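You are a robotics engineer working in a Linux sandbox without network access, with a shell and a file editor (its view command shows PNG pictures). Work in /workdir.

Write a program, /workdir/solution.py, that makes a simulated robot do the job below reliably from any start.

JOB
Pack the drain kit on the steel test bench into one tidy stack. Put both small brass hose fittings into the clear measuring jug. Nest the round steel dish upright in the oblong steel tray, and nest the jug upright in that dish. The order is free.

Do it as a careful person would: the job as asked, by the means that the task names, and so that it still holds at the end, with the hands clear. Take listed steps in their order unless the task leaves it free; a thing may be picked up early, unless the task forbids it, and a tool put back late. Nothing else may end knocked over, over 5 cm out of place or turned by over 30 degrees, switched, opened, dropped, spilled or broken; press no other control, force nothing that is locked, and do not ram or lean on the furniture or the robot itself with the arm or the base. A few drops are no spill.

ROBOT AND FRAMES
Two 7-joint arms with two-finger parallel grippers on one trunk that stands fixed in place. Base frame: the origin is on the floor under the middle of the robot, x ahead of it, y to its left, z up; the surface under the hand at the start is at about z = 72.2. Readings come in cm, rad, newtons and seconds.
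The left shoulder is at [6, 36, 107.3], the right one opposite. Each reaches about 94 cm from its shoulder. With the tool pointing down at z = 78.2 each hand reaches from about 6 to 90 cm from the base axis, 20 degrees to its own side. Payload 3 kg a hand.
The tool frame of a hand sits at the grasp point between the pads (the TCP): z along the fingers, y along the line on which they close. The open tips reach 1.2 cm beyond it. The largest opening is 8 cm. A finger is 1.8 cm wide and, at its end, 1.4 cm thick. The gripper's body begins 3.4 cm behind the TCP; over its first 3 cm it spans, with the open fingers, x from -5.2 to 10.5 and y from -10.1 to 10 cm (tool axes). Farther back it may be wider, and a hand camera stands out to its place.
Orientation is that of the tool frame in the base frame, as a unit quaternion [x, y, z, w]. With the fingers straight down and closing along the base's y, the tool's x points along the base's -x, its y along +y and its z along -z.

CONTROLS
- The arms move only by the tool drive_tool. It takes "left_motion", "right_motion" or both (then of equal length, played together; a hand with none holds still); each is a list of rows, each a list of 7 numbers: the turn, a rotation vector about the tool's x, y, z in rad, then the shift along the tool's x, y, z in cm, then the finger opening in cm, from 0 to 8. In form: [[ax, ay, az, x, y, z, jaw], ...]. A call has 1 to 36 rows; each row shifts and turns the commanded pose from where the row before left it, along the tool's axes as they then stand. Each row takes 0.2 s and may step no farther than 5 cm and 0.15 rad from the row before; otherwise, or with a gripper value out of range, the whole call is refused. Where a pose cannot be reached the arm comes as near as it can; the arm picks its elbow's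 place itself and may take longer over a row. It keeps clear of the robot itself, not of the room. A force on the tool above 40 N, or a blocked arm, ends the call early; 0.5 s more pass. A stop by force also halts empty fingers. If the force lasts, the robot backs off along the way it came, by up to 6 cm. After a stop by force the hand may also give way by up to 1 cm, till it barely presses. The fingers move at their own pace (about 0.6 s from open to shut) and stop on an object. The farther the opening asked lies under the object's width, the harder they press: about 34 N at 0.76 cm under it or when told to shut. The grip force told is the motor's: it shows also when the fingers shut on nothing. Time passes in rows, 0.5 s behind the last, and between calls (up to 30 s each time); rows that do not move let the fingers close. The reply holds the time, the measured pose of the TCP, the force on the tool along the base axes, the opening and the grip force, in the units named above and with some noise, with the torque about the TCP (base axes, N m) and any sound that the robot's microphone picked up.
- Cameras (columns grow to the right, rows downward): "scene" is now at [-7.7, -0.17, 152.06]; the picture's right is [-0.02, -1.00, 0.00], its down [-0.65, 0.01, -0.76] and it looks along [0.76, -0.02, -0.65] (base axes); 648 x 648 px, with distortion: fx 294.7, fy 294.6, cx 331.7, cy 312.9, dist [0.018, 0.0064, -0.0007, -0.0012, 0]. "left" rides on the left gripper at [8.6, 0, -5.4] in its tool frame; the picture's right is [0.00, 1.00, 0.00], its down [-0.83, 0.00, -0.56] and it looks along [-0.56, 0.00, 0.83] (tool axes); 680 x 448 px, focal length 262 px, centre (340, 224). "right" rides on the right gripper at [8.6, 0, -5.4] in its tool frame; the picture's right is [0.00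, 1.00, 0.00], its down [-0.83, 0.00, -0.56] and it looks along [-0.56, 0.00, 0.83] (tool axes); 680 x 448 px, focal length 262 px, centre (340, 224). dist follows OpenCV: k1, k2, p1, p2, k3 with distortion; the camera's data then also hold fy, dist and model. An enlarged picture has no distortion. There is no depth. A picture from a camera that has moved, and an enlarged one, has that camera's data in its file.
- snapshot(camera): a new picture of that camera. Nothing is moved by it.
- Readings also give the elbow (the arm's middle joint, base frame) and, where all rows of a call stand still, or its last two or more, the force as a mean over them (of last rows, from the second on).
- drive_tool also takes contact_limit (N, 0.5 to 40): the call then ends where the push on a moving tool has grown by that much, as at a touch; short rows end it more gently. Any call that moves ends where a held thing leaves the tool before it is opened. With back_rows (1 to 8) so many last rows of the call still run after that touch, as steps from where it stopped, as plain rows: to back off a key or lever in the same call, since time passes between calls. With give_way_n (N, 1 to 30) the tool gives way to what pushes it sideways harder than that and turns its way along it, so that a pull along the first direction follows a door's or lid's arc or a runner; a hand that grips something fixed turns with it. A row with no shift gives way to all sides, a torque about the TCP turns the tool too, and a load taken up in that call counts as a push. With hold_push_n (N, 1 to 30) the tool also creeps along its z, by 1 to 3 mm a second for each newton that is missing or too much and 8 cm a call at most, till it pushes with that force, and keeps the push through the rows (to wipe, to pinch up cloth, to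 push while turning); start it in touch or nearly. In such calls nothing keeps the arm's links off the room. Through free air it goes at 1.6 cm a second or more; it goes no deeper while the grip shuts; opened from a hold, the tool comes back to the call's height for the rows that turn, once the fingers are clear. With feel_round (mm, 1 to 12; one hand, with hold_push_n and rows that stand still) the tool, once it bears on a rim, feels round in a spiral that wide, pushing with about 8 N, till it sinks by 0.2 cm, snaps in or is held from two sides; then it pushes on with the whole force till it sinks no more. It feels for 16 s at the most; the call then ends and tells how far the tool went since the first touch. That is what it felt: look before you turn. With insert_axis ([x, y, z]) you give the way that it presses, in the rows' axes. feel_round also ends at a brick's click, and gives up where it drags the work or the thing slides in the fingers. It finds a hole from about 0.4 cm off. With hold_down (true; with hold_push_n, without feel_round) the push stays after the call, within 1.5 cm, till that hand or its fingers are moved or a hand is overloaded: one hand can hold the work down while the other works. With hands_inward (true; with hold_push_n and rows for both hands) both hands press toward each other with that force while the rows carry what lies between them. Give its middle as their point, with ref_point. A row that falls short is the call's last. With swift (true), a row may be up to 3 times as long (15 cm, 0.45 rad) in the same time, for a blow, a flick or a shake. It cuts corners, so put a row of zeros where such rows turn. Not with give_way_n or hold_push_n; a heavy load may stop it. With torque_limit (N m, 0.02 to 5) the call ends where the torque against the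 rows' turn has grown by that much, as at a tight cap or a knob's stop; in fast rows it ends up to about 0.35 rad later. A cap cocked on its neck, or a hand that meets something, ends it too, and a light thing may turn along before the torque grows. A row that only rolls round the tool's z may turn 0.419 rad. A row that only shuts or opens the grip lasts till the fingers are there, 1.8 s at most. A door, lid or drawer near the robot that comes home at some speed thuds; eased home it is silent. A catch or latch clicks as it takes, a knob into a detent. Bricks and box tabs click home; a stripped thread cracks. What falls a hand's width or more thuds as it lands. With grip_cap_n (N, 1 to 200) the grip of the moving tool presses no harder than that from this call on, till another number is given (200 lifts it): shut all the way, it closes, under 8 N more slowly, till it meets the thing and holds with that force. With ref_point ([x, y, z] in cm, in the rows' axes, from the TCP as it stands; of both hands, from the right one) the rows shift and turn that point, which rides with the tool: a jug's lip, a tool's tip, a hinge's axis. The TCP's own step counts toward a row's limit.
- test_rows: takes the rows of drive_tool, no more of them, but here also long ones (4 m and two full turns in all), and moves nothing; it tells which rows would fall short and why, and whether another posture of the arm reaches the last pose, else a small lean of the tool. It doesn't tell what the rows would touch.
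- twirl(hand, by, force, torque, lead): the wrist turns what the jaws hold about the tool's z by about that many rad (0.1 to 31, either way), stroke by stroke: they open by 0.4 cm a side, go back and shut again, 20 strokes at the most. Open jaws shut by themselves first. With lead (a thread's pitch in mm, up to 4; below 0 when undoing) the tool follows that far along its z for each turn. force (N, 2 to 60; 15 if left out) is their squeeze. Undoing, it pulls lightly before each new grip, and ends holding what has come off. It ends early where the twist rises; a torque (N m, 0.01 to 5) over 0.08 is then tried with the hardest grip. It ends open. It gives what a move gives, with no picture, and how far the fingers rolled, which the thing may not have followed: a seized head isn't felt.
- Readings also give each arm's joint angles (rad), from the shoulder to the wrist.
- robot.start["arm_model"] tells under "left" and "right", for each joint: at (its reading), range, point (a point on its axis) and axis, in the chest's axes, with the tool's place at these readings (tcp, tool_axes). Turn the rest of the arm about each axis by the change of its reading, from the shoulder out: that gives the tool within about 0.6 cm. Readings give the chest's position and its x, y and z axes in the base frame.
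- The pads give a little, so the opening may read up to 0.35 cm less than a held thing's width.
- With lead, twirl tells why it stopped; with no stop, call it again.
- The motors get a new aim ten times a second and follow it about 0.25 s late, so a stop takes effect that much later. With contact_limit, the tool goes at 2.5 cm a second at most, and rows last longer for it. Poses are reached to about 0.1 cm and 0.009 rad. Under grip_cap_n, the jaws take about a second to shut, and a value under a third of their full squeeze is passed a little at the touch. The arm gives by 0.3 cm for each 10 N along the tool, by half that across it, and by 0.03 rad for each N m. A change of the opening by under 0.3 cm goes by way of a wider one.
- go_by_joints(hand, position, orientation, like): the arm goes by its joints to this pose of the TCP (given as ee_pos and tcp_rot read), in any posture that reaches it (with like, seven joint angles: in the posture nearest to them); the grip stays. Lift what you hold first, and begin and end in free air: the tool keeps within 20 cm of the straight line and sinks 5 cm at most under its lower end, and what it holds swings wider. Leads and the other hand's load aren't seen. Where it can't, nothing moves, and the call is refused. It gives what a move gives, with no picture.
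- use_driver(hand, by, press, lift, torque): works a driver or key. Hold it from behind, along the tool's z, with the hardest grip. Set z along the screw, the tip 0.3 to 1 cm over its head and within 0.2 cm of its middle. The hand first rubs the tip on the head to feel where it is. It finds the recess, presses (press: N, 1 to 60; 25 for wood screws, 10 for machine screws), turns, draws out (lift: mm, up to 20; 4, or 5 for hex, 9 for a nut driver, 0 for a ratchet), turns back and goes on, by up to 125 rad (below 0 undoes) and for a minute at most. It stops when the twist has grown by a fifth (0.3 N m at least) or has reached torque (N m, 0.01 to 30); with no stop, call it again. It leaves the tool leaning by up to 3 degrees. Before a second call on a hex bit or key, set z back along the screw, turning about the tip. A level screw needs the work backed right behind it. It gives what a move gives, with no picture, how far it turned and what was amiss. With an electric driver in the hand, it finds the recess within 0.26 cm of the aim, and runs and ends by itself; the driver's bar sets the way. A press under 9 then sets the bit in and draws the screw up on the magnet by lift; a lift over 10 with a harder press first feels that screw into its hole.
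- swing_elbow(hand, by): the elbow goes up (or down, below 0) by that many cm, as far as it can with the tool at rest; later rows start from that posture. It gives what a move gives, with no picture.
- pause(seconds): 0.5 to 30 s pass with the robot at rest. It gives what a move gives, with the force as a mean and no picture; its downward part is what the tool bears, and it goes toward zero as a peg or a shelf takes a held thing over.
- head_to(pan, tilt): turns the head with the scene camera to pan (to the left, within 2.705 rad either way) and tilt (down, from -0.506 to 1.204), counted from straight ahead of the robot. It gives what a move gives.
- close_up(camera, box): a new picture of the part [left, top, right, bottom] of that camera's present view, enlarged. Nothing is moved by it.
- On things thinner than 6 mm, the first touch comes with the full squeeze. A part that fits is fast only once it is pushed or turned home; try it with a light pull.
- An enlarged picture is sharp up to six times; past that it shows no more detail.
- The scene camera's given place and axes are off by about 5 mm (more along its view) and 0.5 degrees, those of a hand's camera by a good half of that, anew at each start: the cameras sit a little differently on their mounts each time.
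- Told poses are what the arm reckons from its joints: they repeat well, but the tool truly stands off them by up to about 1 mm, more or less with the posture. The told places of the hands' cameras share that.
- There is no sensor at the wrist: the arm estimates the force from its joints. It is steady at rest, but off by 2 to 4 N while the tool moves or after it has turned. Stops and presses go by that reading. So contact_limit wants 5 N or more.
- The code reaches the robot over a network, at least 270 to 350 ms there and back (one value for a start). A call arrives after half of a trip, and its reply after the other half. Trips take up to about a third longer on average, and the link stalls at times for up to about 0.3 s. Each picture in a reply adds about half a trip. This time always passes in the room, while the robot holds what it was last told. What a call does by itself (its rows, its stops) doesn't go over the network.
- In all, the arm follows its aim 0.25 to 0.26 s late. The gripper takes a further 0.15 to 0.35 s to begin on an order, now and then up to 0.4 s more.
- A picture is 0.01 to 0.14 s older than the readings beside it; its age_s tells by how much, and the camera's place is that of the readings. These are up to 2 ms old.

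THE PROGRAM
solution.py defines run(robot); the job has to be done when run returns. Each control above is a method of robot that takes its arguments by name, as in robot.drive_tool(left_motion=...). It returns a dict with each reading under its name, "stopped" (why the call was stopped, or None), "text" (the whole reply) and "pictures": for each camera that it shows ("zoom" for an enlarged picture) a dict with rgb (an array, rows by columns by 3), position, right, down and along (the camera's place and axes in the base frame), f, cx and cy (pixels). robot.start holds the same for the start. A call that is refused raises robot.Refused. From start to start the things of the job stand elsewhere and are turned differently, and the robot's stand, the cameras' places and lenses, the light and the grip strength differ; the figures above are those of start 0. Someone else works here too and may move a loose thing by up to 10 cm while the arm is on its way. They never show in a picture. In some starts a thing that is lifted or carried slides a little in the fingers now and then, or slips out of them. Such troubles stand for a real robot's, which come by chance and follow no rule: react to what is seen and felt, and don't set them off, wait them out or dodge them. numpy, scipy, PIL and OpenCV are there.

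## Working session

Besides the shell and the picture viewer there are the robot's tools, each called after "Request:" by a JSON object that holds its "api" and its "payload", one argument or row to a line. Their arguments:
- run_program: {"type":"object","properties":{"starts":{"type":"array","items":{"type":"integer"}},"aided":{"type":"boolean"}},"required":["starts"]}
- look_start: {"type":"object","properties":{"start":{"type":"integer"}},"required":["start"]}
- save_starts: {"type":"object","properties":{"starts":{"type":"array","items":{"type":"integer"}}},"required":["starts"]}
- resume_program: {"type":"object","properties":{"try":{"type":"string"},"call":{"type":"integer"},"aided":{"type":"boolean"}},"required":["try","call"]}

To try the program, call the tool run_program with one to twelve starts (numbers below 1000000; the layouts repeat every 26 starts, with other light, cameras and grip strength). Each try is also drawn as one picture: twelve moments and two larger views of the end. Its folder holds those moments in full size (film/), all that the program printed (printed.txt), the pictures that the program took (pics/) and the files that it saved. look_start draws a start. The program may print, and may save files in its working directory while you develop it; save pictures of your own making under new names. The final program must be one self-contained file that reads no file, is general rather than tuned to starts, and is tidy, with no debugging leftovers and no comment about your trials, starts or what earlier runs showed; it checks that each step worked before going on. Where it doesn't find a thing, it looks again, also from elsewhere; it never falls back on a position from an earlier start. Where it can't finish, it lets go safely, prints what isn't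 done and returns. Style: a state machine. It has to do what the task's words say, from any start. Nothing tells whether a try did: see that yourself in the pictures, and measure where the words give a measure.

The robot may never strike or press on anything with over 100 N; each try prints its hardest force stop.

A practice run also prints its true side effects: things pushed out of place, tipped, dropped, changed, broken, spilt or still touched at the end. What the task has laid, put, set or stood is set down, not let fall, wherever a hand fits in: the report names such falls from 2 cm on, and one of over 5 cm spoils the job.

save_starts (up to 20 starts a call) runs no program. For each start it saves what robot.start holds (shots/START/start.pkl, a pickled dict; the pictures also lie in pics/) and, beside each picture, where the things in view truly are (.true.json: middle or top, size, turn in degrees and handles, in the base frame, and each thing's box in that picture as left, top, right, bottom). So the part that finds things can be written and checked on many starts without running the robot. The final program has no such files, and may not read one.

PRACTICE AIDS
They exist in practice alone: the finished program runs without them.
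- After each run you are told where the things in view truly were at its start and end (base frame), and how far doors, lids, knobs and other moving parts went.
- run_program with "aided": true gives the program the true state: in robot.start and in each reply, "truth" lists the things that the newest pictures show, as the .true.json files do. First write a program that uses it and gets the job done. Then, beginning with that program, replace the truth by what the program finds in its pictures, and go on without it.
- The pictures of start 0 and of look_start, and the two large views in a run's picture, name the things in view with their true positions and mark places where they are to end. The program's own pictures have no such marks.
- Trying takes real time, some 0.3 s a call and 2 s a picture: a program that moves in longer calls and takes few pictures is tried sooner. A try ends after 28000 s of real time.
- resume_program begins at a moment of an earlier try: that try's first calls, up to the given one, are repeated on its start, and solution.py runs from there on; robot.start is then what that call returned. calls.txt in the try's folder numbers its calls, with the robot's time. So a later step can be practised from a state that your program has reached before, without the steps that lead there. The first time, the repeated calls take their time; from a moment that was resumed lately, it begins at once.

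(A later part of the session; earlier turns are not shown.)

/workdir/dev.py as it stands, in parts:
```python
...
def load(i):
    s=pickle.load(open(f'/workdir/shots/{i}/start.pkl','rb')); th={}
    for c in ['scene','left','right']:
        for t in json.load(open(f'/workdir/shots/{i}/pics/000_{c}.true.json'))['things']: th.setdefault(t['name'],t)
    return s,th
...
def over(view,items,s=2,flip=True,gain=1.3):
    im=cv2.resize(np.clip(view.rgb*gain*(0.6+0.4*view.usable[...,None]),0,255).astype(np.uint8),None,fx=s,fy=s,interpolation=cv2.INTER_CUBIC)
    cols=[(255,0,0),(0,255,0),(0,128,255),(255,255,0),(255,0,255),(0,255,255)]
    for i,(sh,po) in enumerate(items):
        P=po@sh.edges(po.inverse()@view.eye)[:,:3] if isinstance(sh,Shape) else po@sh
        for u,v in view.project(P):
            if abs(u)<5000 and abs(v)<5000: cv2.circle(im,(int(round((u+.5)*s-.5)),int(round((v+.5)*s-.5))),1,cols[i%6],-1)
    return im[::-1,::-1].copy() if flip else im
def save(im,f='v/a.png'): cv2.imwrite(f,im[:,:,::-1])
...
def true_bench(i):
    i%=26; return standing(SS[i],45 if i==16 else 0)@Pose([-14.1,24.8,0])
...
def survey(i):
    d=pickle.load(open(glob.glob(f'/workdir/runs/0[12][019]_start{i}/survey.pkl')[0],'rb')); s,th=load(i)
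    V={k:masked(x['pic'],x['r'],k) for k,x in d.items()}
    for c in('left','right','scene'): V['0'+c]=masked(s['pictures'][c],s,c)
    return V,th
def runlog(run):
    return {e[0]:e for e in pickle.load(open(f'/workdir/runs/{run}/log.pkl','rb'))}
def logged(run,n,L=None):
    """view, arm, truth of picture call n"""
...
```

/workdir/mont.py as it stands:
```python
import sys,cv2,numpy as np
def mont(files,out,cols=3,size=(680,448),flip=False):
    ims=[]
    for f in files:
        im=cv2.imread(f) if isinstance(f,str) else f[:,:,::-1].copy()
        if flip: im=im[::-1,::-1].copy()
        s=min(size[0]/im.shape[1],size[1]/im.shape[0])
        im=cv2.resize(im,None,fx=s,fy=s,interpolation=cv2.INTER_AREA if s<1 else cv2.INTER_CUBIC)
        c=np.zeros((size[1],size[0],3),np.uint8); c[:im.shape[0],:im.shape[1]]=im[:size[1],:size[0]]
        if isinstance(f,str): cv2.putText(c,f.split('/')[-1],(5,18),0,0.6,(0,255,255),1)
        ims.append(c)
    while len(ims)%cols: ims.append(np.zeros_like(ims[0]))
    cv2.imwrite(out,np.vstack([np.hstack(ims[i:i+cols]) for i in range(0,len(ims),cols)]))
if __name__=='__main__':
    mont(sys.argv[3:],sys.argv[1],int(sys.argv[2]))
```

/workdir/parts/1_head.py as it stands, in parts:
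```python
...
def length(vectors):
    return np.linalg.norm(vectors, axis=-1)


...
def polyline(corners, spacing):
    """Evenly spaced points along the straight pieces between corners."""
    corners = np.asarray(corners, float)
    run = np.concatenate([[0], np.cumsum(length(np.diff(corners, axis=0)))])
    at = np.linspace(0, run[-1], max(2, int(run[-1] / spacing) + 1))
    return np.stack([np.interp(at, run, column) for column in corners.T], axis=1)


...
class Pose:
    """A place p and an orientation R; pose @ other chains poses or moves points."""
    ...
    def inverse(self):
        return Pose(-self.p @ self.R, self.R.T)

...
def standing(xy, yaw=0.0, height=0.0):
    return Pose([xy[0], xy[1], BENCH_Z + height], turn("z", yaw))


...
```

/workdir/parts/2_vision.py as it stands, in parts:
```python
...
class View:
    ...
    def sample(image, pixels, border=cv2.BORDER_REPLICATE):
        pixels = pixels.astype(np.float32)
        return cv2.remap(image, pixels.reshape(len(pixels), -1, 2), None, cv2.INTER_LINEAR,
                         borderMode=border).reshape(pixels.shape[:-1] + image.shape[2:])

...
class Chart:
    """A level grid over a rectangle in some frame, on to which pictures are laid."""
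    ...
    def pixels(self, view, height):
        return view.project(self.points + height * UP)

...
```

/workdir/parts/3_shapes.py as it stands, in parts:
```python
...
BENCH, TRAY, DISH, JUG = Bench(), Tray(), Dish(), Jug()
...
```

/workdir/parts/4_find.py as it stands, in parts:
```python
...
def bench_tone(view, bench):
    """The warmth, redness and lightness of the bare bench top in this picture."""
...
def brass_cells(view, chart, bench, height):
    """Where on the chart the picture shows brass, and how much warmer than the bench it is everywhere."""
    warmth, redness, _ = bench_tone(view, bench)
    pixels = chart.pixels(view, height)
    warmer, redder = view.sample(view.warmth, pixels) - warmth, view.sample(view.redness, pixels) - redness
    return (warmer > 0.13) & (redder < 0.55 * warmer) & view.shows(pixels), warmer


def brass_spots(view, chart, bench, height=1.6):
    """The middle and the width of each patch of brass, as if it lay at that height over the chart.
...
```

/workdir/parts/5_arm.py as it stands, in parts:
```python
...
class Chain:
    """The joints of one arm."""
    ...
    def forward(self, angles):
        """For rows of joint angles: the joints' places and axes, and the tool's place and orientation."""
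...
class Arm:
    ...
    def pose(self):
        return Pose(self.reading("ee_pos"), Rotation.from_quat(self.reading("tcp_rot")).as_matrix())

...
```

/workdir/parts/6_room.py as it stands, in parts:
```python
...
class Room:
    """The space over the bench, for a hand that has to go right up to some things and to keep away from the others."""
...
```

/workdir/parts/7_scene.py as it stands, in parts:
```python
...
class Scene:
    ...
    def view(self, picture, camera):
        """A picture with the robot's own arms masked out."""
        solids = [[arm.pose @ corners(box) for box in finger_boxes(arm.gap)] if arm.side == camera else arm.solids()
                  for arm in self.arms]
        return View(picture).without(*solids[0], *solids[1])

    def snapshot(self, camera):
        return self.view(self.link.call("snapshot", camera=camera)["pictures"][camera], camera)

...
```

```bash
cd /workdir && cat > t15.py <<'E'
from dev import *
ims=[]
for run,n in (('025_start2',13),('025_start3',52),('025_start23',69)):
    v,arm,th=logged(run,n); i=int(run.split('start')[1]); b=true_bench(i)
    print(bench_tone(v,b)); 
    ch=Chart(standing(arm.pose.p),(-15,-15),(15,15),0.12); print([(p,round(w,2)) for p,w in brass_spots(v,ch,b)])
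    ims.append(over(v,[],1,gain=1)); w=np.clip((v.warmth-bench_tone(v,b)[0])*400+128,0,255).astype(np.uint8)[::-1,::-1]; ims.append(np.dstack([w]*3))
save(np.vstack([np.hstack(ims[k:k+2]) for k in (0,2,4)]))
E
python3 t15.py
```

```text
[ 0.12  0.06 81.4 ]
[(array([62.05, 13.75, 72.2 ]), np.float64(0.42)), (array([63.71, 14.89, 72.2 ]), np.float64(2.18))]
[ 0.01  0.01 71.93]
[]
[  0.31   0.15 112.59]
[(array([ 69.  , -60.92,  72.2 ]), np.float64(-0.01))]
```

View /workdir/v/a.png

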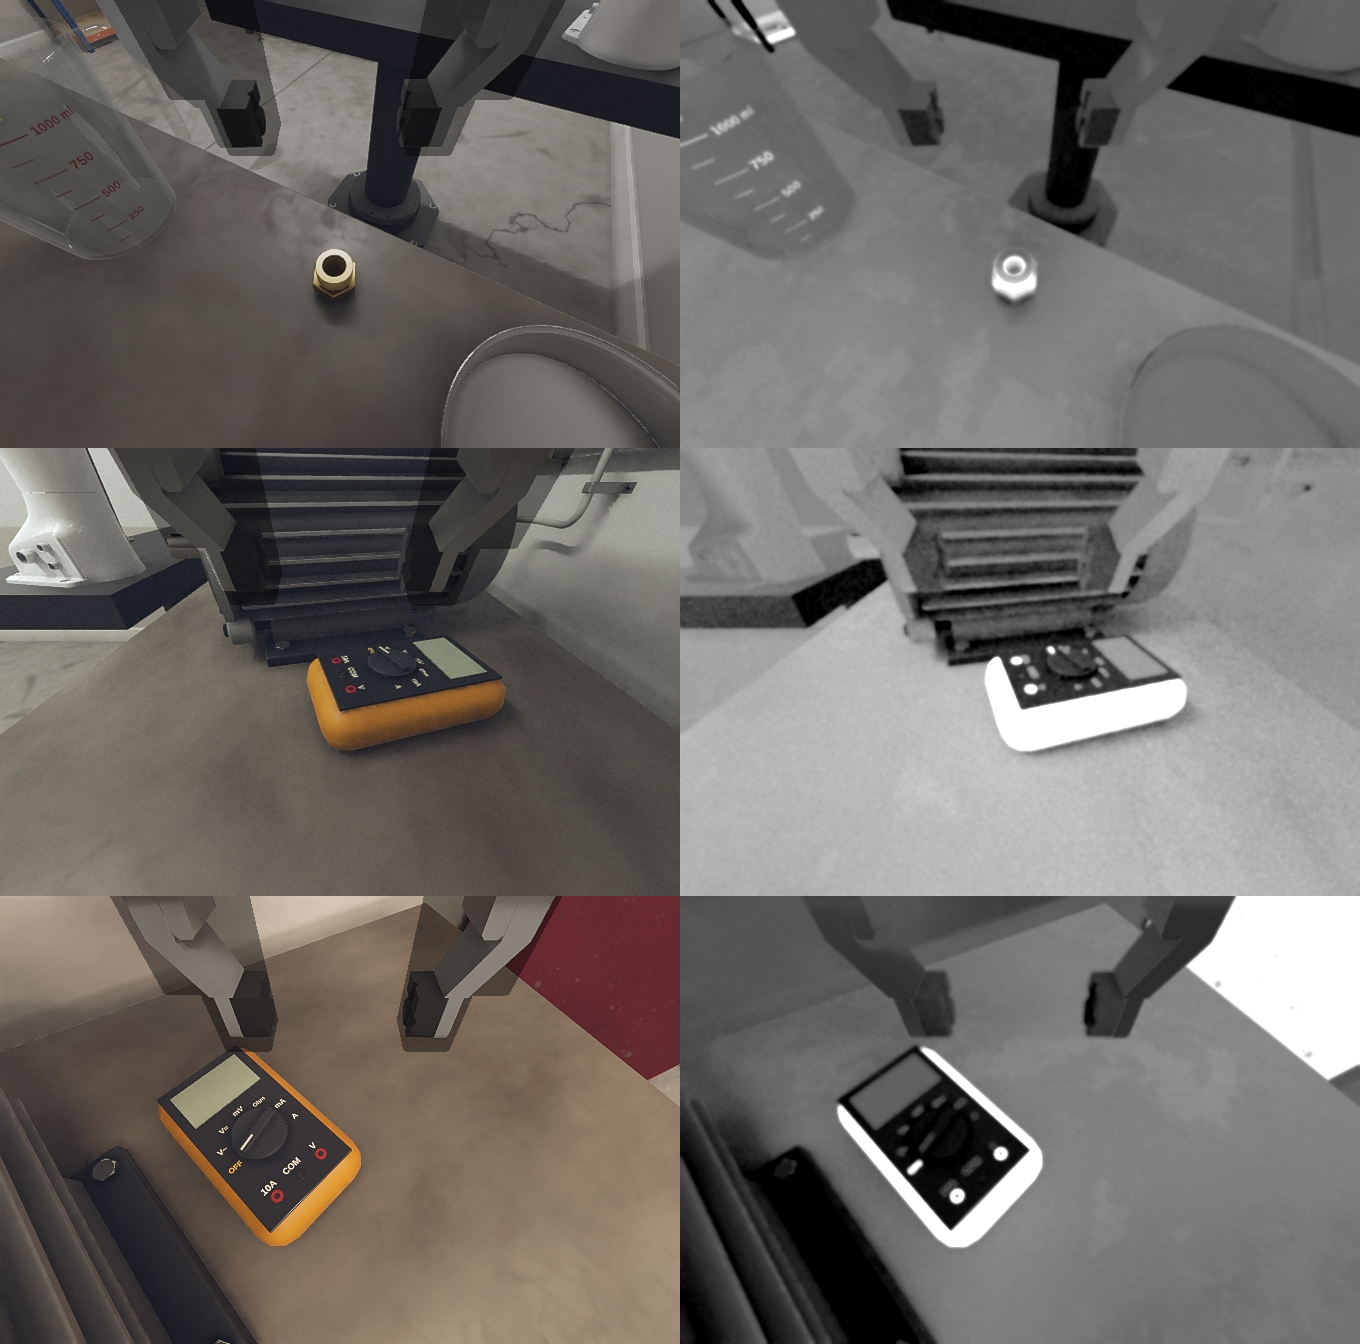

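```bash
cd /workdir && cat > t16.py <<'E'
from dev import *
def patches(view,chart,bench,height=1.6):
    brass,warmer=brass_cells(view,chart,bench,height); px=chart.pixels(view,height); w,r,l=bench_tone(view,bench)
    redder=view.sample(view.redness,px)-r; grey=view.sample(view.grey,px)/l
    for place,width in brass_spots(view,chart,bench):
        if width>1.6:
            m=brass&(length(chart.points-place)<2.0)
            if m.sum(): yield place,width,np.percentile(warmer[m],[50,90]),np.percentile(redder[m],[50,90]),np.percentile(grey[m],[50,90])
T=[];F=[]
def do(v,b,th,tag):
    ch=Chart(b,(-2,-76),(57,76),0.15)
    for p,w,a,r,g in patches(v,ch,b):
        d=min(length(np.array(t['centre'][:2])-p[:2]) for k,t in th.items() if k.startswith('brass'))
        (T if d<2.5 else F).append((w,*a,*r,*g))
        if d>=2.5 and w>2.0: print(tag,'false',(b.inverse()@p)[:2],round(w,2),a,r,g)
for i in range(26):
    V,th=survey(i)
    for k,v in V.items():
        if k[0]!='0': do(v,true_bench(i),th,(i,k))
for run in ('025_start2','025_start3','025_start23'):
    L=runlog(run); i=int(run.split('start')[1]); n0=0
    for n,e in L.items():
        if e[1]=='snapshot' and e[3][e[2]['camera']+'_ee_pos'][2]>105 and n0<8:
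            n0+=1; v,arm,th=logged(run,n,L); th={**load(i)[1],**th}; do(v,true_bench(i),th,(run,n))
T=np.array(T); print(len(T)); print(np.percentile(T,[0,2,10,50,90,98,100],axis=0))
E
python3 t16.py
```

```text
Traceback (most recent call last):
  File "/workdir/t16.py", line 17, in <module>
    V,th=survey(i)
         ~~~~~~^^^
  File "/workdir/dev.py", line 44, in survey
    V={k:masked(x['pic'],x['r'],k) for k,x in d.items()}
         ~~~~~~^^^^^^^^^^^^^^^^^^^
  File "/workdir/dev.py", line 38, in masked
    arms=[Arm(FakeLink(r),h) for h in('left','right')]
          ~~~^^^^^^^^^^^^^^^
  File "sol", line 680, in __init__
KeyError: 'pictures'
```

```bash
cd /workdir && sed -i "s/V={k:masked(x\['pic'\],x\['r'\],k) for k,x in d.items()}/V={k:masked(x['pic'],{**s,**x['r'],'pictures':s['pictures']},k) for k,x in d.items()}/" dev.py && python3 t16.py
```

```text
(1, 'scene') false [ 30.16 -46.24] 2.72 [0.5  0.69] [0.18 0.23] [1.51 1.65]
(1, 'zoom') false [ 30.19 -46.11] 2.2 [0.73 1.03] [0.23 0.3 ] [1.49 1.63]
(2, 'scene') false [35.74 12.25] 3.12 [0.22 0.3 ] [0.09 0.11] [0.94 1.26]
(2, 'right') false [53.95 17.73] 2.1 [0.29 0.4 ] [0.11 0.14] [0.91 1.26]
(4, 'scene') false [ 28.06 -44.14] 3.45 [0.63 0.84] [0.22 0.27] [1.52 1.7 ]
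(4, 'zoom') false [ 28.04 -43.99] 2.91 [0.85 1.07] [0.27 0.32] [1.53 1.67]
(5, 'scene') false [ 28.64 -44.19] 4.56 [0.72 0.88] [0.25 0.28] [1.46 1.62]
(5, 'zoom') false [ 28.66 -44.02] 4.08 [0.92 1.07] [0.29 0.33] [1.52 1.64]
(7, 'scene') false [37.36 18.36] 2.25 [0.19 0.24] [0.08 0.1 ] [1.01 1.2 ]
(7, 'scene') false [ 28.75 -45.65] 2.34 [0.55 0.81] [0.17 0.24] [1.52 1.69]
(8, 'scene') false [33.34 11.52] 2.27 [0.2  0.26] [0.09 0.11] [0.96 1.18]
(9, 'scene') false [ 27.94 -43.83] 3.16 [0.67 0.92] [0.21 0.26] [1.51 1.68]
(9, 'zoom') false [ 27.98 -43.76] 2.79 [0.84 1.07] [0.25 0.3 ] [1.59 1.74]
(10, 'scene') false [ 30.06 -46.14] 3.5 [0.58 0.77] [0.18 0.24] [1.51 1.65]
(10, 'zoom') false [ 30.05 -45.97] 3.0 [0.86 1.07] [0.22 0.27] [1.55 1.67]
(11, 'scene') false [ 26.82 -45.41] 2.58 [0.51 0.73] [0.17 0.22] [1.54 1.68]
(11, 'zoom') false [ 26.86 -45.32] 2.17 [0.74 1.04] [0.21 0.28] [1.55 1.71]
(11, 'left') false [53.14 22.57] 2.1 [0.27 0.37] [0.09 0.13] [0.99 1.12]
(12, 'scene') false [ 31.52 -46.21] 3.63 [0.6 0.8] [0.21 0.26] [1.53 1.7 ]
(12, 'zoom') false [24.72 37.31] 3.6 [0.27 0.35] [0.08 0.11] [1.19 2.24]
(12, 'zoom') false [ 31.53 -46.07] 2.98 [0.88 1.08] [0.27 0.32] [1.59 1.74]
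(13, 'scene') false [35.23 35.14] 2.41 [0.23 0.31] [0.1  0.12] [0.86 1.08]
(13, 'scene') false [ 31.52 -46.51] 2.49 [0.54 0.78] [0.17 0.23] [1.48 1.64]
(13, 'zoom') false [ 31.57 -46.4 ] 2.13 [0.74 1.03] [0.21 0.27] [1.5  1.65]
(14, 'scene') false [33.77 35.24] 2.1 [0.23 0.3 ] [0.11 0.13] [0.82 1.14]
(14, 'scene') false [ 28.42 -45.68] 2.58 [0.68 0.95] [0.22 0.29] [1.45 1.61]
(14, 'zoom') false [ 28.42 -45.58] 2.3 [0.85 1.08] [0.25 0.31] [1.5  1.66]
(14, 'left') false [53.64 25.71] 2.1 [0.28 0.4 ] [0.11 0.15] [0.92 1.15]
(14, 'right') false [54.35 44.82] 2.02 [0.24 0.3 ] [0.07 0.09] [1.03 1.9 ]
(15, 'scene') false [34.08 34.63] 2.13 [0.19 0.24] [0.09 0.1 ] [0.91 1.12]
(15, 'scene') false [ 28.92 -42.88] 2.88 [0.5  0.71] [0.17 0.22] [1.52 1.7 ]
(15, 'zoom') false [ 28.92 -42.69] 2.34 [0.72 1.01] [0.23 0.3 ] [1.53 1.68]
(15, 'left') false [54.08 22.18] 2.02 [0.21 0.28] [0.09 0.11] [0.91 1.06]
(20, 'scene') false [34.41 32.12] 2.26 [0.19 0.24] [0.09 0.11] [0.88 1.07]
(20, 'scene') false [ 28.18 -45.75] 2.27 [0.52 0.75] [0.18 0.24] [1.52 1.72]
(21, 'scene') false [ 27.62 -43.77] 2.73 [0.64 0.9 ] [0.2  0.26] [1.51 1.71]
(21, 'zoom') false [ 27.62 -43.7 ] 2.43 [0.77 1.03] [0.23 0.29] [1.57 1.73]
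(22, 'scene') false [34.01 33.85] 2.82 [0.22 0.3 ] [0.09 0.12] [0.88 1.1 ]
(22, 'scene') false [ 29.09 -45.39] 2.88 [0.6  0.86] [0.18 0.25] [1.51 1.66]
(22, 'zoom') false [ 29.07 -45.29] 2.45 [0.83 1.07] [0.22 0.28] [1.54 1.68]
(23, 'scene') false [ 30.1  -45.25] 2.41 [0.35 0.49] [0.12 0.17] [1.4  1.58]
(24, 'scene') false [35.54 11.1 ] 2.42 [0.18 0.23] [0.08 0.1 ] [0.91 1.07]
(24, 'scene') false [ 30.29 -45.75] 3.15 [0.63 0.87] [0.21 0.27] [1.51 1.67]
(24, 'zoom') false [ 30.27 -45.63] 2.76 [0.84 1.07] [0.25 0.31] [1.52 1.67]
(24, 'right') false [53.83 15.3 ] 2.25 [0.28 0.38] [0.11 0.14] [0.93 1.07]
(25, 'scene') false [ 27.84 -45.  ] 3.5 [0.65 0.88] [0.22 0.27] [1.52 1.7 ]
(25, 'zoom') false [ 27.9 -44.9] 3.05 [0.88 1.08] [0.26 0.31] [1.55 1.71]
('025_start2', 36) false [ 28.67 -43.94] 4.12 [0.91 1.09] [0.21 0.28] [1.39 1.54]
('025_start3', 45) false [ 28.38 -43.22] 3.92 [0.91 1.07] [0.26 0.31] [1.39 1.54]
('025_start3', 59) false [54.09 33.66] 2.1 [0.27 0.36] [0.1  0.12] [0.97 1.45]
('025_start23', 62) false [ 28.85 -44.03] 4.04 [0.9  1.07] [0.21 0.27] [1.41 1.55]
224
[[1.69 0.18 0.23 0.02 0.04 0.74 1.06]
 [2.11 0.21 0.26 0.05 0.06 0.8  1.1 ]
 [2.84 0.24 0.3  0.07 0.09 0.87 1.2 ]
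 [3.29 0.28 0.36 0.09 0.11 0.99 1.5 ]
 [3.71 0.32 0.39 0.1  0.13 1.14 1.99]
 [3.83 0.33 0.4  0.11 0.13 1.22 2.16]
 [4.02 0.33 0.41 0.11 0.14 1.32 2.3 ]]
```

```bash
cd /workdir && cat parts/[0-9]*.py > solution.py && cat >> solution.py <<'E'

def run(robot):
    print(robot.start['text'][:900]); print({k:v for k,v in robot.start.items() if k not in('text','pictures','arm_model','truth')})
    r=robot.test_rows(left_motion=[[0,0,0,0,0,-10,8],[0,0,0,0,0,20,8],[0,0,0,0,-20,0,8]])
    print({k:v for k,v in r.items() if k not in('pictures','arm_model','truth')})
    r=robot.test_rows(left_motion=[[0,0,0,0,0,2,8]])
    print({k:v for k,v in r.items() if k not in('pictures','arm_model','truth')})
E
```

```text
(no output)
```

Request:
{"api": "resume_program", "payload": {
  "try": "025_start3",
  "call": 25
}}

```text
start 3: the program ran to its end; ended at 70 s after 2 calls; force stops 0; side effects: none; picture: runs/026_start3/film.png
truly, at the start (base frame, cm): brass hose nipple middle [42.2, -37.0, 73.9], turned 112.0 degrees; jug top [33.7, -11.1, 72.6], turned -120.0 degrees; brass hose union middle [33.8, 7.3, 73.7], turned -125.0 degrees; steel parts dish middle [36.9, 34.5, 74.3], turned 110.0 degrees; drip tray top [58.7, 34.8, 72.6], turned 85.0 degrees; measuring jug middle [33.0, -12.4, 79.4], turned -120.0 degrees; parts dish top [36.9, 34.5, 73.6], turned 110.0 degrees; steel drip tray middle [58.7, 34.8, 73.9], turned 85.0 degrees; black spray gun middle [55.3, -6.8, 73.8], turned -80.0 degrees
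truly, at the end (base frame, cm): brass hose nipple middle [42.2, -37.0, 73.9], turned 112.0 degrees; jug top [33.7, -11.1, 72.6], turned -120.0 degrees; brass hose union middle [33.2, -11.7, 74.1], turned -169.0 degrees; steel parts dish middle [36.9, 34.5, 74.3], turned 110.0 degrees; drip tray top [58.7, 34.8, 72.6], turned 85.0 degrees; measuring jug middle [33.0, -12.4, 79.4], turned -120.0 degrees; parts dish top [36.9, 34.5, 73.6], turned 110.0 degrees; motor shaft middle [37.8, -59.4, 83.5], turned to 0.0 degrees (shut 0.0, open 360.0); black spray gun middle [55.3, -6.8, 73.8], turned -80.0 degrees
truly, parts that move: motor shaft turns from 0 (shut) to 360 (open) degrees: 0 at the start, 0 to 0 on the way, 0 at the end
t: 69.4
left_ee_pos: [30.75, -22.7, 91.57]
left_tcp_rot: [0.924, 0.268, 0.271, -0.001]
left_contact_force: [-0.6, -1.7, 0.4]
left_torque: [0.05, -0.1, -0.07]
left_finger_gap: 7.98
left_grip_force: 0.0
left_joint angles: [1.281, 0.476, 0.01, 1.852, -0.703, 0.949, -0.829]
left_elbow: [12.21, 15.12, 131.61]
left hand out of reach, approached as far as the arm can: row 13 (row 13: the arm would meet the other arm; short by 0.3 cm and 0.017 rad)
right_ee_pos: [29.98, -47.02, 111.98]
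right_tcp_rot: [0.0, 1.0, 0.0, 0.0]
right_contact_force: [-0.1, -2.9, -1.3]
right_torque: [0.33, -0.03, 0.01]
right_finger_gap: 8.0
right_grip_force: 0.0
right_joint angles: [-0.422, -0.981, -0.005, 2.738, -0.005, 1.384, -0.424]
right_elbow: [-13.8, -27.19, 131.71]
left joints allow a turn about the tool's z of: [2.967, -1.222]
chest position: [0.0, 0.02, 107.31]
chest axes: [[1.0, 0.0, 0.0], [0.0, 1.0, 0.0], [0.0
{'stopped': None, 't': 69.4, 'left_ee_pos': [30.75, -22.7, 91.57], 'left_tcp_rot': [0.924, 0.268, 0.271, -0.001], 'left_contact_force': [-0.6, -1.7, 0.4], 'left_torque': [0.05, -0.1, -0.07], 'left_finger_gap': 7.98, 'left_grip_force': 0.0, 'left_joint angles': [1.281, 0.476, 0.01, 1.852, -0.703, 0.949, -0.829], 'left_elbow': [12.21, 15.12, 131.61], 'left hand out of reach, approached as far as the arm can': 'row 13 (row 13: the arm would meet the other arm; short by 0.3 cm and 0.017 rad)', 'right_ee_pos': [29.98, -47.02, 111.98], 'right_tcp_rot': [0.0, 1.0, 0.0, 0.0], 'right_contact_force': [-0.1, -2.9, -1.3], 'right_torque': [0.33, -0.03, 0.01], 'right_finger_gap': 8.0, 'right_grip_force': 0.0, 'right_joint angles': [-0.422, -0.981, -0.005, 2.738, -0.005, 1.384, -0.424], 'right_elbow': [-13.8, -27.19, 131.71], "left joints allow a turn about the tool's z of": [2.967, -1.222], 'chest position': [0.0, 0.02, 107.31], 'chest axes': [[1.0, 0.0, 0.0], [0.0, 1.0, 0.0], [0.0, 0.0, 1.0]], 'head pan, tilt': [0.07, 1.063]}
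{'stopped': None, 'text': 'left hand would fall short: row 1, 2 (row 1: the arm would meet the other arm; short by 9.9 cm and 0.0 rad; another posture of the arm reaches the last pose)', 'left hand would fall short': 'row 1, 2 (row 1: the arm would meet the other arm; short by 9.9 cm and 0.0 rad; another posture of the arm reaches the last pose)'}
{'stopped': None, 'text': 'every row is in reach', 'every row is in reach': ''}
```

```bash
cd /workdir && sed -n 78,84p runs/025_start23/calls.txt; ls runs/025_start23; cat parts/[0-9]*.py > solution.py && cat >> solution.py <<'E'

def run(robot):
    print([l for l in robot.start['text'].split('\n') if 'reach' in l or 'angles' in l or 'ee_pos' in l or 'rot' in l or 'allow' in l])
    print(robot.start['arm_model']['left']['range'])
E
```

```text
78 197.2 s close_up
79 198.4 s close_up
80 214.3 s go_by_joints
81 222.4 s drive_tool
82 223.4 s drive_tool
83 224.4 s drive_tool
84 225.5 s drive_tool
calls.txt
film
film.png
log.pkl
pics
printed.txt
solution.py
```

Request:
{"api": "resume_program", "payload": {
  "try": "025_start23",
  "call": 82
}}

```text
start 23: the program ran to its end; ended at 224 s after 0 calls; force stops 0; side effects: none; picture: runs/027_start23/film.png
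truly, at the start (base frame, cm): brass hose nipple middle [45.2, -49.4, 73.9], turned -143.0 degrees; jug top [46.4, -15.3, 72.6], turned 106.0 degrees; brass hose union middle [47.9, 7.1, 73.7], turned 108.0 degrees; steel parts dish middle [54.3, 38.2, 74.3], turned 49.0 degrees; drip tray top [71.4, 14.7, 72.6], turned -123.0 degrees; measuring jug middle [46.0, -13.9, 79.4], turned 106.0 degrees; parts dish top [54.3, 38.2, 73.6], turned 49.0 degrees; black spray gun middle [65.3, -17.3, 73.8], turned -80.0 degrees; motor shaft middle [47.8, -49.4, 83.5], turned to 0.0 degrees (shut 0.0, open 360.0); drive isolator middle [88.6, -1.1, 120.9], turned to 0.0 degrees (shut 0.0, open 90.0); black filter housing middle [82.0, -11.9, 76.6], turned -90.0 degrees; steel drip tray middle [71.4, 14.7, 73.9], turned -123.0 degrees
truly, at the end (base frame, cm): brass hose nipple middle [46.0, -41.6, 73.9], turned -139.0 degrees; jug top [46.4, -15.3, 72.6], turned 106.0 degrees; brass hose union middle [46.3, -15.4, 74.1], turned 88.0 degrees; steel parts dish middle [54.3, 38.2, 74.3], turned 49.0 degrees; drip tray top [71.4, 14.7, 72.6], turned -123.0 degrees; measuring jug middle [46.0, -13.9, 79.4], turned 106.0 degrees; parts dish top [54.3, 38.2, 73.6], turned 49.0 degrees; motor shaft middle [47.8, -49.4, 83.5], turned to 0.0 degrees (shut 0.0, open 360.0); black spray gun middle [65.3, -17.3, 73.8], turned -80.0 degrees
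truly, parts that move: motor shaft turns from 0 (shut) to 360 (open) degrees: 0 at the start, 0 to 0 on the way, 0 at the end; drive isolator turns from 0 (shut) to 90 (open) degrees: 0 at the start, 0 to 0 on the way, 0 at the end
['left_ee_pos: [35.73, -19.67, 92.15]', 'left_tcp_rot: [0.843, 0.378, 0.374, 0.074]', 'left_joint angles: [0.878, 0.492, 0.419, 1.904, -1.169, 1.112, -0.305]', 'left hand out of reach, approached as far as the arm can: row 1 (row 1: the arm would meet the other arm; short by 1.3 cm and 0.087 rad)', 'right_ee_pos: [30.01, -46.97, 112.0]', 'right_tcp_rot: [-0.002, 1.0, -0.002, -0.001]', 'right_joint angles: [-0.424, -0.979, -0.002, 2.738, -0.005, 1.384, -0.426]', "left joints allow a turn about the tool's z of: [3.316, -2.269]"]
[[-2.86234, 2.86234], [-1.72788, 1.72788], [-2.86234, 2.86234], [0.10472, 3.03687], [-2.86234, 2.86234], [-0.57596, 3.12414], [-3.64774, 2.07694]]
```

```bash
cd /workdir && cat > t17.py <<'E'
from dev import *
s,_=load(3); L=Chain(s,'left'); R=Chain(s,'right')
def line(ch,q):
    j,_,p,Rm=ch.forward(np.array([q])); j=j[0]
    return j,p[0],Rm[0]
jr,pr,Rr=line(R,[-0.422,-0.981,-0.005,2.738,-0.005,1.384,-0.424]); print(jr,pr)
for q in ([1.281,0.476,0.01,1.852,-0.703,0.949,-0.829],[0.878,0.492,0.419,1.904,-1.169,1.112,-0.305],[0.91,0.75,0.47,1.56,-1.17,0.96,1.54],[1.01,0.29,0.34,2.07,-0.88,1.09,0.],[0.79,0.57,0.53,1.85,-1.32,1.19,-0.5],[1.63,0.86,-0.27,1.6,-1.25,0.85,-0.87],[1.43,0.79,-0.21,1.54,-0.74,0.66,1.41],[1.56,0.99,-0.32,1.42,-1.3,0.7,-1.07]):
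    j,p,Rm=line(L,q); print(p,'j5',j[5],'j6',j[6])
    A={'fore':polyline([j[3],j[5]],1),'w':polyline([j[5],j[6]],1),'tool':polyline([p-30*Rm[:,2],p-8*Rm[:,2]],1),'hand':Pose(p,Rm)@Room.HAND}
    B={'col':polyline([jr[0]-[0,0,33],jr[0]],1),'upper':polyline([jr[1],jr[2],jr[3]],1),'fore':polyline([jr[3],jr[5],jr[6]],1),'tool':polyline([pr-30*Rr[:,2],pr],1),'hand':Pose(pr,Rr)@Room.HAND}
    print('   ',sorted([(round(float(KDTree(b).query(a)[0].min()),1),ka,kb) for ka,a in A.items() for kb,b in B.items()])[:7])
E
python3 t17.py
```

```text
[[  6.   -35.98 107.31]
 [  6.   -35.98 107.31]
 [-17.96 -25.22 124.88]
 [-13.79 -27.13 131.74]
 [ 21.98 -43.33 132.74]
 [ 21.98 -43.33 132.74]
 [ 30.   -46.95 122.04]] [ 30.01 -46.96 112.04]
[ 30.73 -22.64  91.51] j5 [ 21.38 -17.19 111.23] j6 [ 25.73 -24.11 100.04]
    [(9.6, 'hand', 'hand'), (11.8, 'hand', 'col'), (11.8, 'hand', 'upper'), (14.3, 'tool', 'hand'), (15.6, 'hand', 'tool'), (16.3, 'tool', 'col'), (16.3, 'tool', 'upper')]
[ 35.73 -19.65  92.14] j5 [ 23.61 -15.27 110.58] j6 [ 28.87 -21.25  99.23]
    [(11.6, 'hand', 'col'), (11.6, 'hand', 'upper'), (12.1, 'hand', 'hand'), (15.9, 'tool', 'col'), (15.9, 'tool', 'upper'), (16.9, 'tool', 'hand'), (17.5, 'hand', 'tool')]
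[ 33.75 -32.21  90.2 ] j5 [ 24.85 -22.57 108.47] j6 [ 27.98 -31.48  98.33]
    [(7.0, 'hand', 'hand'), (7.7, 'hand', 'col'), (7.7, 'hand', 'upper'), (11.5, 'tool', 'hand'), (12.6, 'hand', 'tool'), (14.0, 'tool', 'col'), (14.0, 'tool', 'upper')]
[ 28.55 -15.98  94.92] j5 [ 18.22 -12.2  114.54] j6 [ 22.76 -18.02 102.8 ]
    [(11.4, 'hand', 'upper'), (12.1, 'hand', 'hand'), (13.3, 'hand', 'col'), (17.1, 'hand', 'fore'), (17.2, 'tool', 'upper'), (18.4, 'tool', 'col'), (20.2, 'tool', 'fore')]
[ 37.37 -20.93  91.9 ] j5 [ 24.22 -16.43 109.59] j6 [ 29.94 -22.35  98.44]
    [(10.2, 'hand', 'col'), (10.2, 'hand', 'upper'), (11.3, 'hand', 'hand'), (14.7, 'tool', 'col'), (14.7, 'tool', 'upper'), (16.8, 'tool', 'hand'), (17.5, 'hand', 'tool')]
[ 28.79 -32.57  83.08] j5 [ 15.01 -23.44  98.34] j6 [ 20.25 -31.14  88.07]
    [(2.6, 'hand', 'col'), (6.2, 'hand', 'upper'), (7.1, 'tool', 'col'), (12.4, 'tool', 'upper'), (14.5, 'w', 'col'), (15.4, 'fore', 'col'), (17.0, 'hand', 'hand')]
[ 34.09 -33.75  86.82] j5 [ 24.15 -23.09 103.96] j6 [ 28.16 -32.69  94.81]
    [(6.2, 'hand', 'col'), (6.2, 'hand', 'upper'), (8.8, 'hand', 'hand'), (12.2, 'tool', 'col'), (12.2, 'tool', 'upper'), (13.3, 'tool', 'hand'), (13.5, 'hand', 'tool')]
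[ 33.76 -36.52  82.  ] j5 [ 20.82 -25.31  96.59] j6 [ 25.38 -34.07  86.87]
    [(2.8, 'hand', 'col'), (7.3, 'tool', 'col'), (8.0, 'hand', 'upper'), (12.9, 'tool', 'upper'), (16.1, 'hand', 'hand'), (18.1, 'w', 'col'), (18.3, 'fore', 'col')]
```

```bash
cd /workdir && cat t10.py; python3 t10.py 2>&1 | tail -40
```

```text
from dev import *
def world(i):
    V,th=survey(i); tb=true_bench(i); T=true_poses(th)
    things={n:Thing(n,sh,T[n]) for n,sh in(('tray',TRAY),('dish',DISH),('jug',JUG))}
    for n,sh in(('union',UNION),('nipple',NIPPLE)):
        t=th['brass hose '+n]; things[n]=Thing(n,sh,standing(t['centre'],t['yaw']+30))
    cl=find_clutter([V[k].without(*[tb@h for h in BENCH.motor_parts]) for k in('left','right','scene')],tb)
    for n in('union','nipple'): cl=cl[length(cl[:,:2]-things[n].pose.p[:2])>3.5]
    cl=cl[KDTree(tb@BENCH.skin).query(cl)[0]>2.5]
    return tb,cl,things
if __name__=='__main__':
  for i in [int(a) for a in sys.argv[1:]] or range(26):
    tb,cl,things=world(i); s,_=load(i); arms=[Arm(FakeLink(s),h) for h in('left','right')]
    th=things['nipple']; sh=th.shape; del things['union']
    for nojug in(0,1):
        t0=time.time()
        room=Room(tb,cl,[th],[t for t in things.values() if t is not th and not(nojug and t.name=='jug')])
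        G=[Grip(th.pose@spun(a)@g.tool,g.jaw,g.cost+c) for g in sh.grips for a,c in sh.sides]
        o=''
        for arm in arms:
            p=room.cheapest(arm,G)
            if p: o+=f" {arm.side[0]} cost {p.cost:.1f} gap {hand_clearance(p,room.firm):.1f} tilt {180-p.tool.tilt:.0f} dir {heading(p.tool.R[:,2])-tb.yaw:.0f} off {p.tool.p-th.pose.p} jaw {p.jaw:.0f} back {length(p.hover.p-p.tool.p):.0f} j5 {p.angles[4]:.1f} |"
        print(i,nojug,o,round(time.time()-t0,1),flush=True)
6 0  r cost 8.3 gap 2.5 tilt 51 dir -101 off [-1.07  0.99  2.73] jaw 8 back 22 j5 -0.6 | 2.2
6 1  r cost 6.1 gap 1.6 tilt 50 dir -77 off [-0.09  0.39  2.01] jaw 5 back 14 j5 -0.9 | 1.2
7 0  l cost 3.1 gap 2.0 tilt 30 dir 29 off [0.   0.   2.04] jaw 5 back 14 j5 -0.5 | r cost 0.9 gap 2.3 tilt 20 dir 89 off [0.   0.   1.99] jaw 5 back 14 j5 0.6 | 0.4
7 1  l cost 0.2 gap 2.5 tilt 10 dir -31 off [0.   0.   1.89] jaw 5 back 14 j5 -0.1 | r cost 0.0 gap 2.5 tilt 0 dir 0 off [0.  0.  1.8] jaw 5 back 14 j5 0.0 | 0.4
8 0  r cost 0.2 gap 2.5 tilt 10 dir 142 off [0.   0.   1.89] jaw 5 back 16 j5 0.1 | 0.4
8 1  r cost 0.2 gap 2.5 tilt 10 dir 142 off [0.   0.   1.89] jaw 5 back 16 j5 0.1 | 0.4
9 0  l cost 3.8 gap 2.5 tilt 35 dir -44 off [-0.29  0.28  2.58] jaw 5 back 14 j5 -0.2 | r cost 0.3 gap 2.5 tilt 10 dir -44 off [0.   0.   1.89] jaw 5 back 14 j5 -0.3 | 0.7
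9 1  l cost 3.8 gap 2.5 tilt 35 dir -44 off [-0.29  0.28  2.58] jaw 5 back 14 j5 -0.2 | r cost 0.3 gap 2.5 tilt 10 dir -44 off [0.   0.   1.89] jaw 5 back 14 j5 -0.3 | 0.6
10 0  r cost 0.6 gap 2.5 tilt 10 dir -9 off [0.   0.   1.89] jaw 5 back 14 j5 0.0 | 0.2
10 1  r cost 0.6 gap 2.5 tilt 10 dir -9 off [0.   0.   1.89] jaw 5 back 14 j5 0.0 | 0.2
11 0  l cost 4.1 gap 2.5 tilt 35 dir -16 off [-0.38  0.11  2.58] jaw 5 back 14 j5 -0.6 | r cost 0.0 gap 2.5 tilt 0 dir 0 off [0.  0.  1.8] jaw 5 back 14 j5 -0.0 | 0.7
11 1  l cost 2.4 gap 2.5 tilt 30 dir -86 off [0.   0.   2.04] jaw 5 back 14 j5 0.4 | r cost 0.0 gap 2.5 tilt 0 dir 0 off [0.  0.  1.8] jaw 5 back 14 j5 -0.0 | 0.5
12 0  l cost 1.6 gap 2.2 tilt 0 dir 0 off [0.  0.  1.8] jaw 5 back 14 j5 0.0 | r cost 0.2 gap 2.5 tilt 10 dir 150 off [0.   0.   1.89] jaw 5 back 14 j5 0.1 | 0.3
12 1  l cost 0.2 gap 2.5 tilt 10 dir -30 off [0.   0.   1.89] jaw 5 back 14 j5 -0.1 | r cost 0.0 gap 2.5 tilt 0 dir 0 off [0.  0.  1.8] jaw 5 back 14 j5 0.0 | 0.4
13 0  l cost 7.9 gap 2.5 tilt 35 dir -22 off [-0.5   1.71  2.58] jaw 8 back 14 j5 -0.5 | r cost 0.2 gap 2.5 tilt 10 dir -22 off [0.   0.   1.89] jaw 5 back 14 j5 -0.2 | 2.2
13 1  l cost 5.5 gap 2.5 tilt 37 dir -62 off [-1.44  0.2   2.96] jaw 8 back 14 j5 0.1 | r cost 0.2 gap 2.5 tilt 10 dir -22 off [0.   0.   1.89] jaw 5 back 14 j5 -0.2 | 1.1
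14 0  r cost 0.1 gap 2.5 tilt 0 dir 0 off [0.  0.  1.8] jaw 5 back 14 j5 -0.0 | 0.3
14 1  r cost 0.0 gap 2.5 tilt 0 dir 0 off [0.  0.  1.8] jaw 5 back 14 j5 -0.0 | 0.5
15 0  l cost 5.9 gap 2.5 tilt 37 dir -44 off [-1.43 -0.25  2.96] jaw 8 back 14 j5 -0.1 | r cost 0.0 gap 2.5 tilt 0 dir 0 off [0.  0.  1.8] jaw 5 back 14 j5 0.0 | 1.8
15 1  l cost 5.9 gap 2.5 tilt 37 dir -44 off [-1.43 -0.25  2.96] jaw 8 back 14 j5 -0.1 | r cost 0.0 gap 2.5 tilt 0 dir 0 off [0.  0.  1.8] jaw 5 back 14 j5 0.0 | 1.8
16 0  l cost 5.5 gap 2.0 tilt 60 dir -0 off [-1.27  0.71  2.9 ] jaw 8 back 14 j5 -1.1 | r cost 4.8 gap 2.0 tilt 37 dir -20 off [-1.27  0.71  2.96] jaw 8 back 14 j5 -0.0 | 1.2
16 1  l cost 5.5 gap 2.0 tilt 60 dir -0 off [-1.27  0.71  2.9 ] jaw 8 back 14 j5 -1.1 | r cost 4.8 gap 2.0 tilt 37 dir -20 off [-1.27  0.71  2.96] jaw 8 back 14 j5 -0.0 | 1.2
17 0  l cost 2.9 gap 2.4 tilt 35 dir -74 off [-0.11  0.38  2.58] jaw 5 back 14 j5 0.3 | r cost 0.3 gap 2.5 tilt 0 dir 0 off [0.  0.  1.8] jaw 5 back 14 j5 0.0 | 0.5
17 1  l cost 2.9 gap 2.4 tilt 35 dir -74 off [-0.11  0.38  2.58] jaw 5 back 14 j5 0.3 | r cost 0.3 gap 2.5 tilt 0 dir 0 off [0.  0.  1.8] jaw 5 back 14 j5 0.0 | 0.5
18 0  r cost 0.0 gap 2.5 tilt 0 dir 0 off [0.  0.  1.8] jaw 5 back 14 j5 0.0 | 1.5
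18 1  r cost 0.0 gap 2.5 tilt 0 dir 0 off [0.  0.  1.8] jaw 5 back 14 j5 0.0 | 1.7
19 0  r cost 0.4 gap 2.5 tilt 10 dir 3 off [0.   0.   1.89] jaw 5 back 14 j5 0.2 | 0.2
19 1  r cost 0.4 gap 2.5 tilt 10 dir 3 off [0.   0.   1.89] jaw 5 back 14 j5 0.2 | 0.2
20 0  r cost 0.0 gap 2.5 tilt 0 dir 0 off [0.  0.  1.8] jaw 5 back 14 j5 0.0 | 0.2
20 1  r cost 0.0 gap 2.5 tilt 0 dir 0 off [0.  0.  1.8] jaw 5 back 14 j5 0.0 | 0.2
21 0  l cost 0.2 gap 2.5 tilt 10 dir -65 off [0.   0.   1.89] jaw 5 back 14 j5 0.0 | r cost 0.0 gap 2.5 tilt 0 dir 0 off [0.  0.  1.8] jaw 5 back 14 j5 -0.0 | 0.3
21 1  l cost 0.2 gap 2.5 tilt 10 dir -65 off [0.   0.   1.89] jaw 5 back 14 j5 0.0 | r cost 0.0 gap 2.5 tilt 0 dir 0 off [0.  0.  1.8] jaw 5 back 14 j5 -0.0 | 0.3
22 0  r cost 0.2 gap 2.5 tilt 10 dir -67 off [0.   0.   1.89] jaw 5 back 14 j5 -0.2 | 1.6
22 1  r cost 0.2 gap 2.5 tilt 10 dir -67 off [0.   0.   1.89] jaw 5 back 14 j5 -0.2 | 2.0
23 0  r cost 12.3 gap 1.5 tilt 61 dir 33 off [-1.77  0.15  3.13] jaw 8 back 14 j5 1.4 | 2.3
23 1  r cost 12.3 gap 1.5 tilt 61 dir 33 off [-1.77  0.15  3.13] jaw 8 back 14 j5 1.4 | 2.3
24 0  r cost 0.2 gap 2.5 tilt 10 dir -23 off [0.   0.   1.89] jaw 5 back 14 j5 -0.1 | 0.2
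24 1  r cost 0.2 gap 2.5 tilt 10 dir -23 off [0.   0.   1.89] jaw 5 back 14 j5 -0.1 | 0.2
25 0  l cost 6.4 gap 2.3 tilt 20 dir -13 off [0.   0.   1.99] jaw 5 back 14 j5 -0.2 | r cost 0.0 gap 2.5 tilt 0 dir 0 off [0.  0.  1.8] jaw 5 back 14 j5 -0.0 | 1.2
25 1  l cost 1.2 gap 2.5 tilt 20 dir -63 off [0.   0.   1.99] jaw 5 back 14 j5 0.1 | r cost 0.0 gap 2.5 tilt 0 dir 0 off [0.  0.  1.8] jaw 5 back 14 j5 -0.0 | 0.3
```

```bash
cd /workdir && python3 t10.py 0 1 2 3 4 5; python3 - <<'E'
from dev import *
for i in range(26):
    s,th=load(i); b=true_bench(i); m=b@BENCH.motor
    print(i,np.round((m.inverse()@np.array(th['brass hose nipple']['centre']))[:2],1),end='; ')
E
ls runs/025_start3/film runs/025_start23/film
```

```text
0 0  r cost 5.5 gap 1.0 tilt 20 dir 21 off [0.   0.   1.99] jaw 5 back 14 j5 0.8 | 1.1
0 1  r cost 5.5 gap 1.0 tilt 20 dir 21 off [0.   0.   1.99] jaw 5 back 14 j5 0.8 | 1.0
1 0  2.0
1 1  r cost 4.9 gap 2.5 tilt 60 dir -82 off [-1.44  0.2   2.9 ] jaw 8 back 14 j5 -1.0 | 0.8
2 0  r cost 10.3 gap 1.3 tilt 51 dir 30 off [-1.28  0.68  2.73] jaw 8 back 14 j5 2.1 | 2.3
2 1  r cost 10.3 gap 1.3 tilt 51 dir 30 off [-1.28  0.68  2.73] jaw 8 back 14 j5 2.1 | 2.3
3 0  l cost 6.4 gap 1.9 tilt 60 dir -8 off [-0.4   0.06  2.9 ] jaw 5 back 14 j5 -1.2 | r cost 11.8 gap 1.6 tilt 37 dir -88 off [-0.99  1.48  2.96] jaw 8 back 18 j5 -0.7 | 4.2
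3 1  l cost 2.8 gap 2.0 tilt 35 dir -68 off [-0.15  0.37  2.58] jaw 5 back 14 j5 0.0 | r cost 4.8 gap 2.5 tilt 60 dir -68 off [-0.15  0.37  2.9 ] jaw 5 back 14 j5 -1.1 | 0.9
4 0  2.3
4 1  r cost 13.1 gap 0.6 tilt 60 dir -27 off [-0.36  0.18  2.9 ] jaw 5 back 14 j5 -2.3 | 2.4
5 0  l cost 12.5 gap 1.4 tilt 61 dir -23 off [-1.72 -0.46  3.13] jaw 8 back 14 j5 -2.1 | r cost 13.2 gap 1.4 tilt 61 dir -23 off [-1.72 -0.46  3.13] jaw 8 back 14 j5 -2.0 | 4.5
5 1  l cost 9.1 gap 1.2 tilt 35 dir -37 off [-0.04  1.78  2.58] jaw 8 back 14 j5 -0.1 | r cost 8.5 gap 1.8 tilt 60 dir -47 off [0.27 1.76 2.9 ] jaw 8 back 14 j5 -1.4 | 3.8
0 [-3.4 13.1]; 1 [ 3.7 18.8]; 2 [-3.5  2.6]; 3 [ 7.4 20.6]; 4 [ 4.5 13.8]; 5 [ 0.6 12.6]; 6 [12.8 21. ]; 7 [-1.4 30.4]; 8 [-9.1 15.3]; 9 [-6.4 14.4]; 10 [-10.7   4.7]; 11 [-6.8 21.3]; 12 [ 2.5 29.6]; 13 [ 0.  20.4]; 14 [17.6 31.2]; 15 [-1.4 27.6]; 16 [-5.9  2.6]; 17 [-6.1 17.6]; 18 [-0.2 22.1]; 19 [-7.2 12.6]; 20 [11.7 30.2]; 21 [-1.5 23.6]; 22 [ 5.1 24.2]; 23 [-4.8  0.6]; 24 [-9.7  5.5]; 25 [ 6.3 25. ]; runs/025_start23/film:
00_0s.png
01_23s.png
02_34s.png
03_56s.png
04_75s.png
05_100s.png
06_117s.png
07_142s.png
08_163s.png
09_194s.png
10_232s.png
11_275s.png

runs/025_start3/film:
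00_0s.png
01_24s.png
02_35s.png
03_57s.png
04_78s.png
05_98s.png
06_113s.png
07_145s.png
08_169s.png
09_199s.png
10_222s.png
11_260s.png
```

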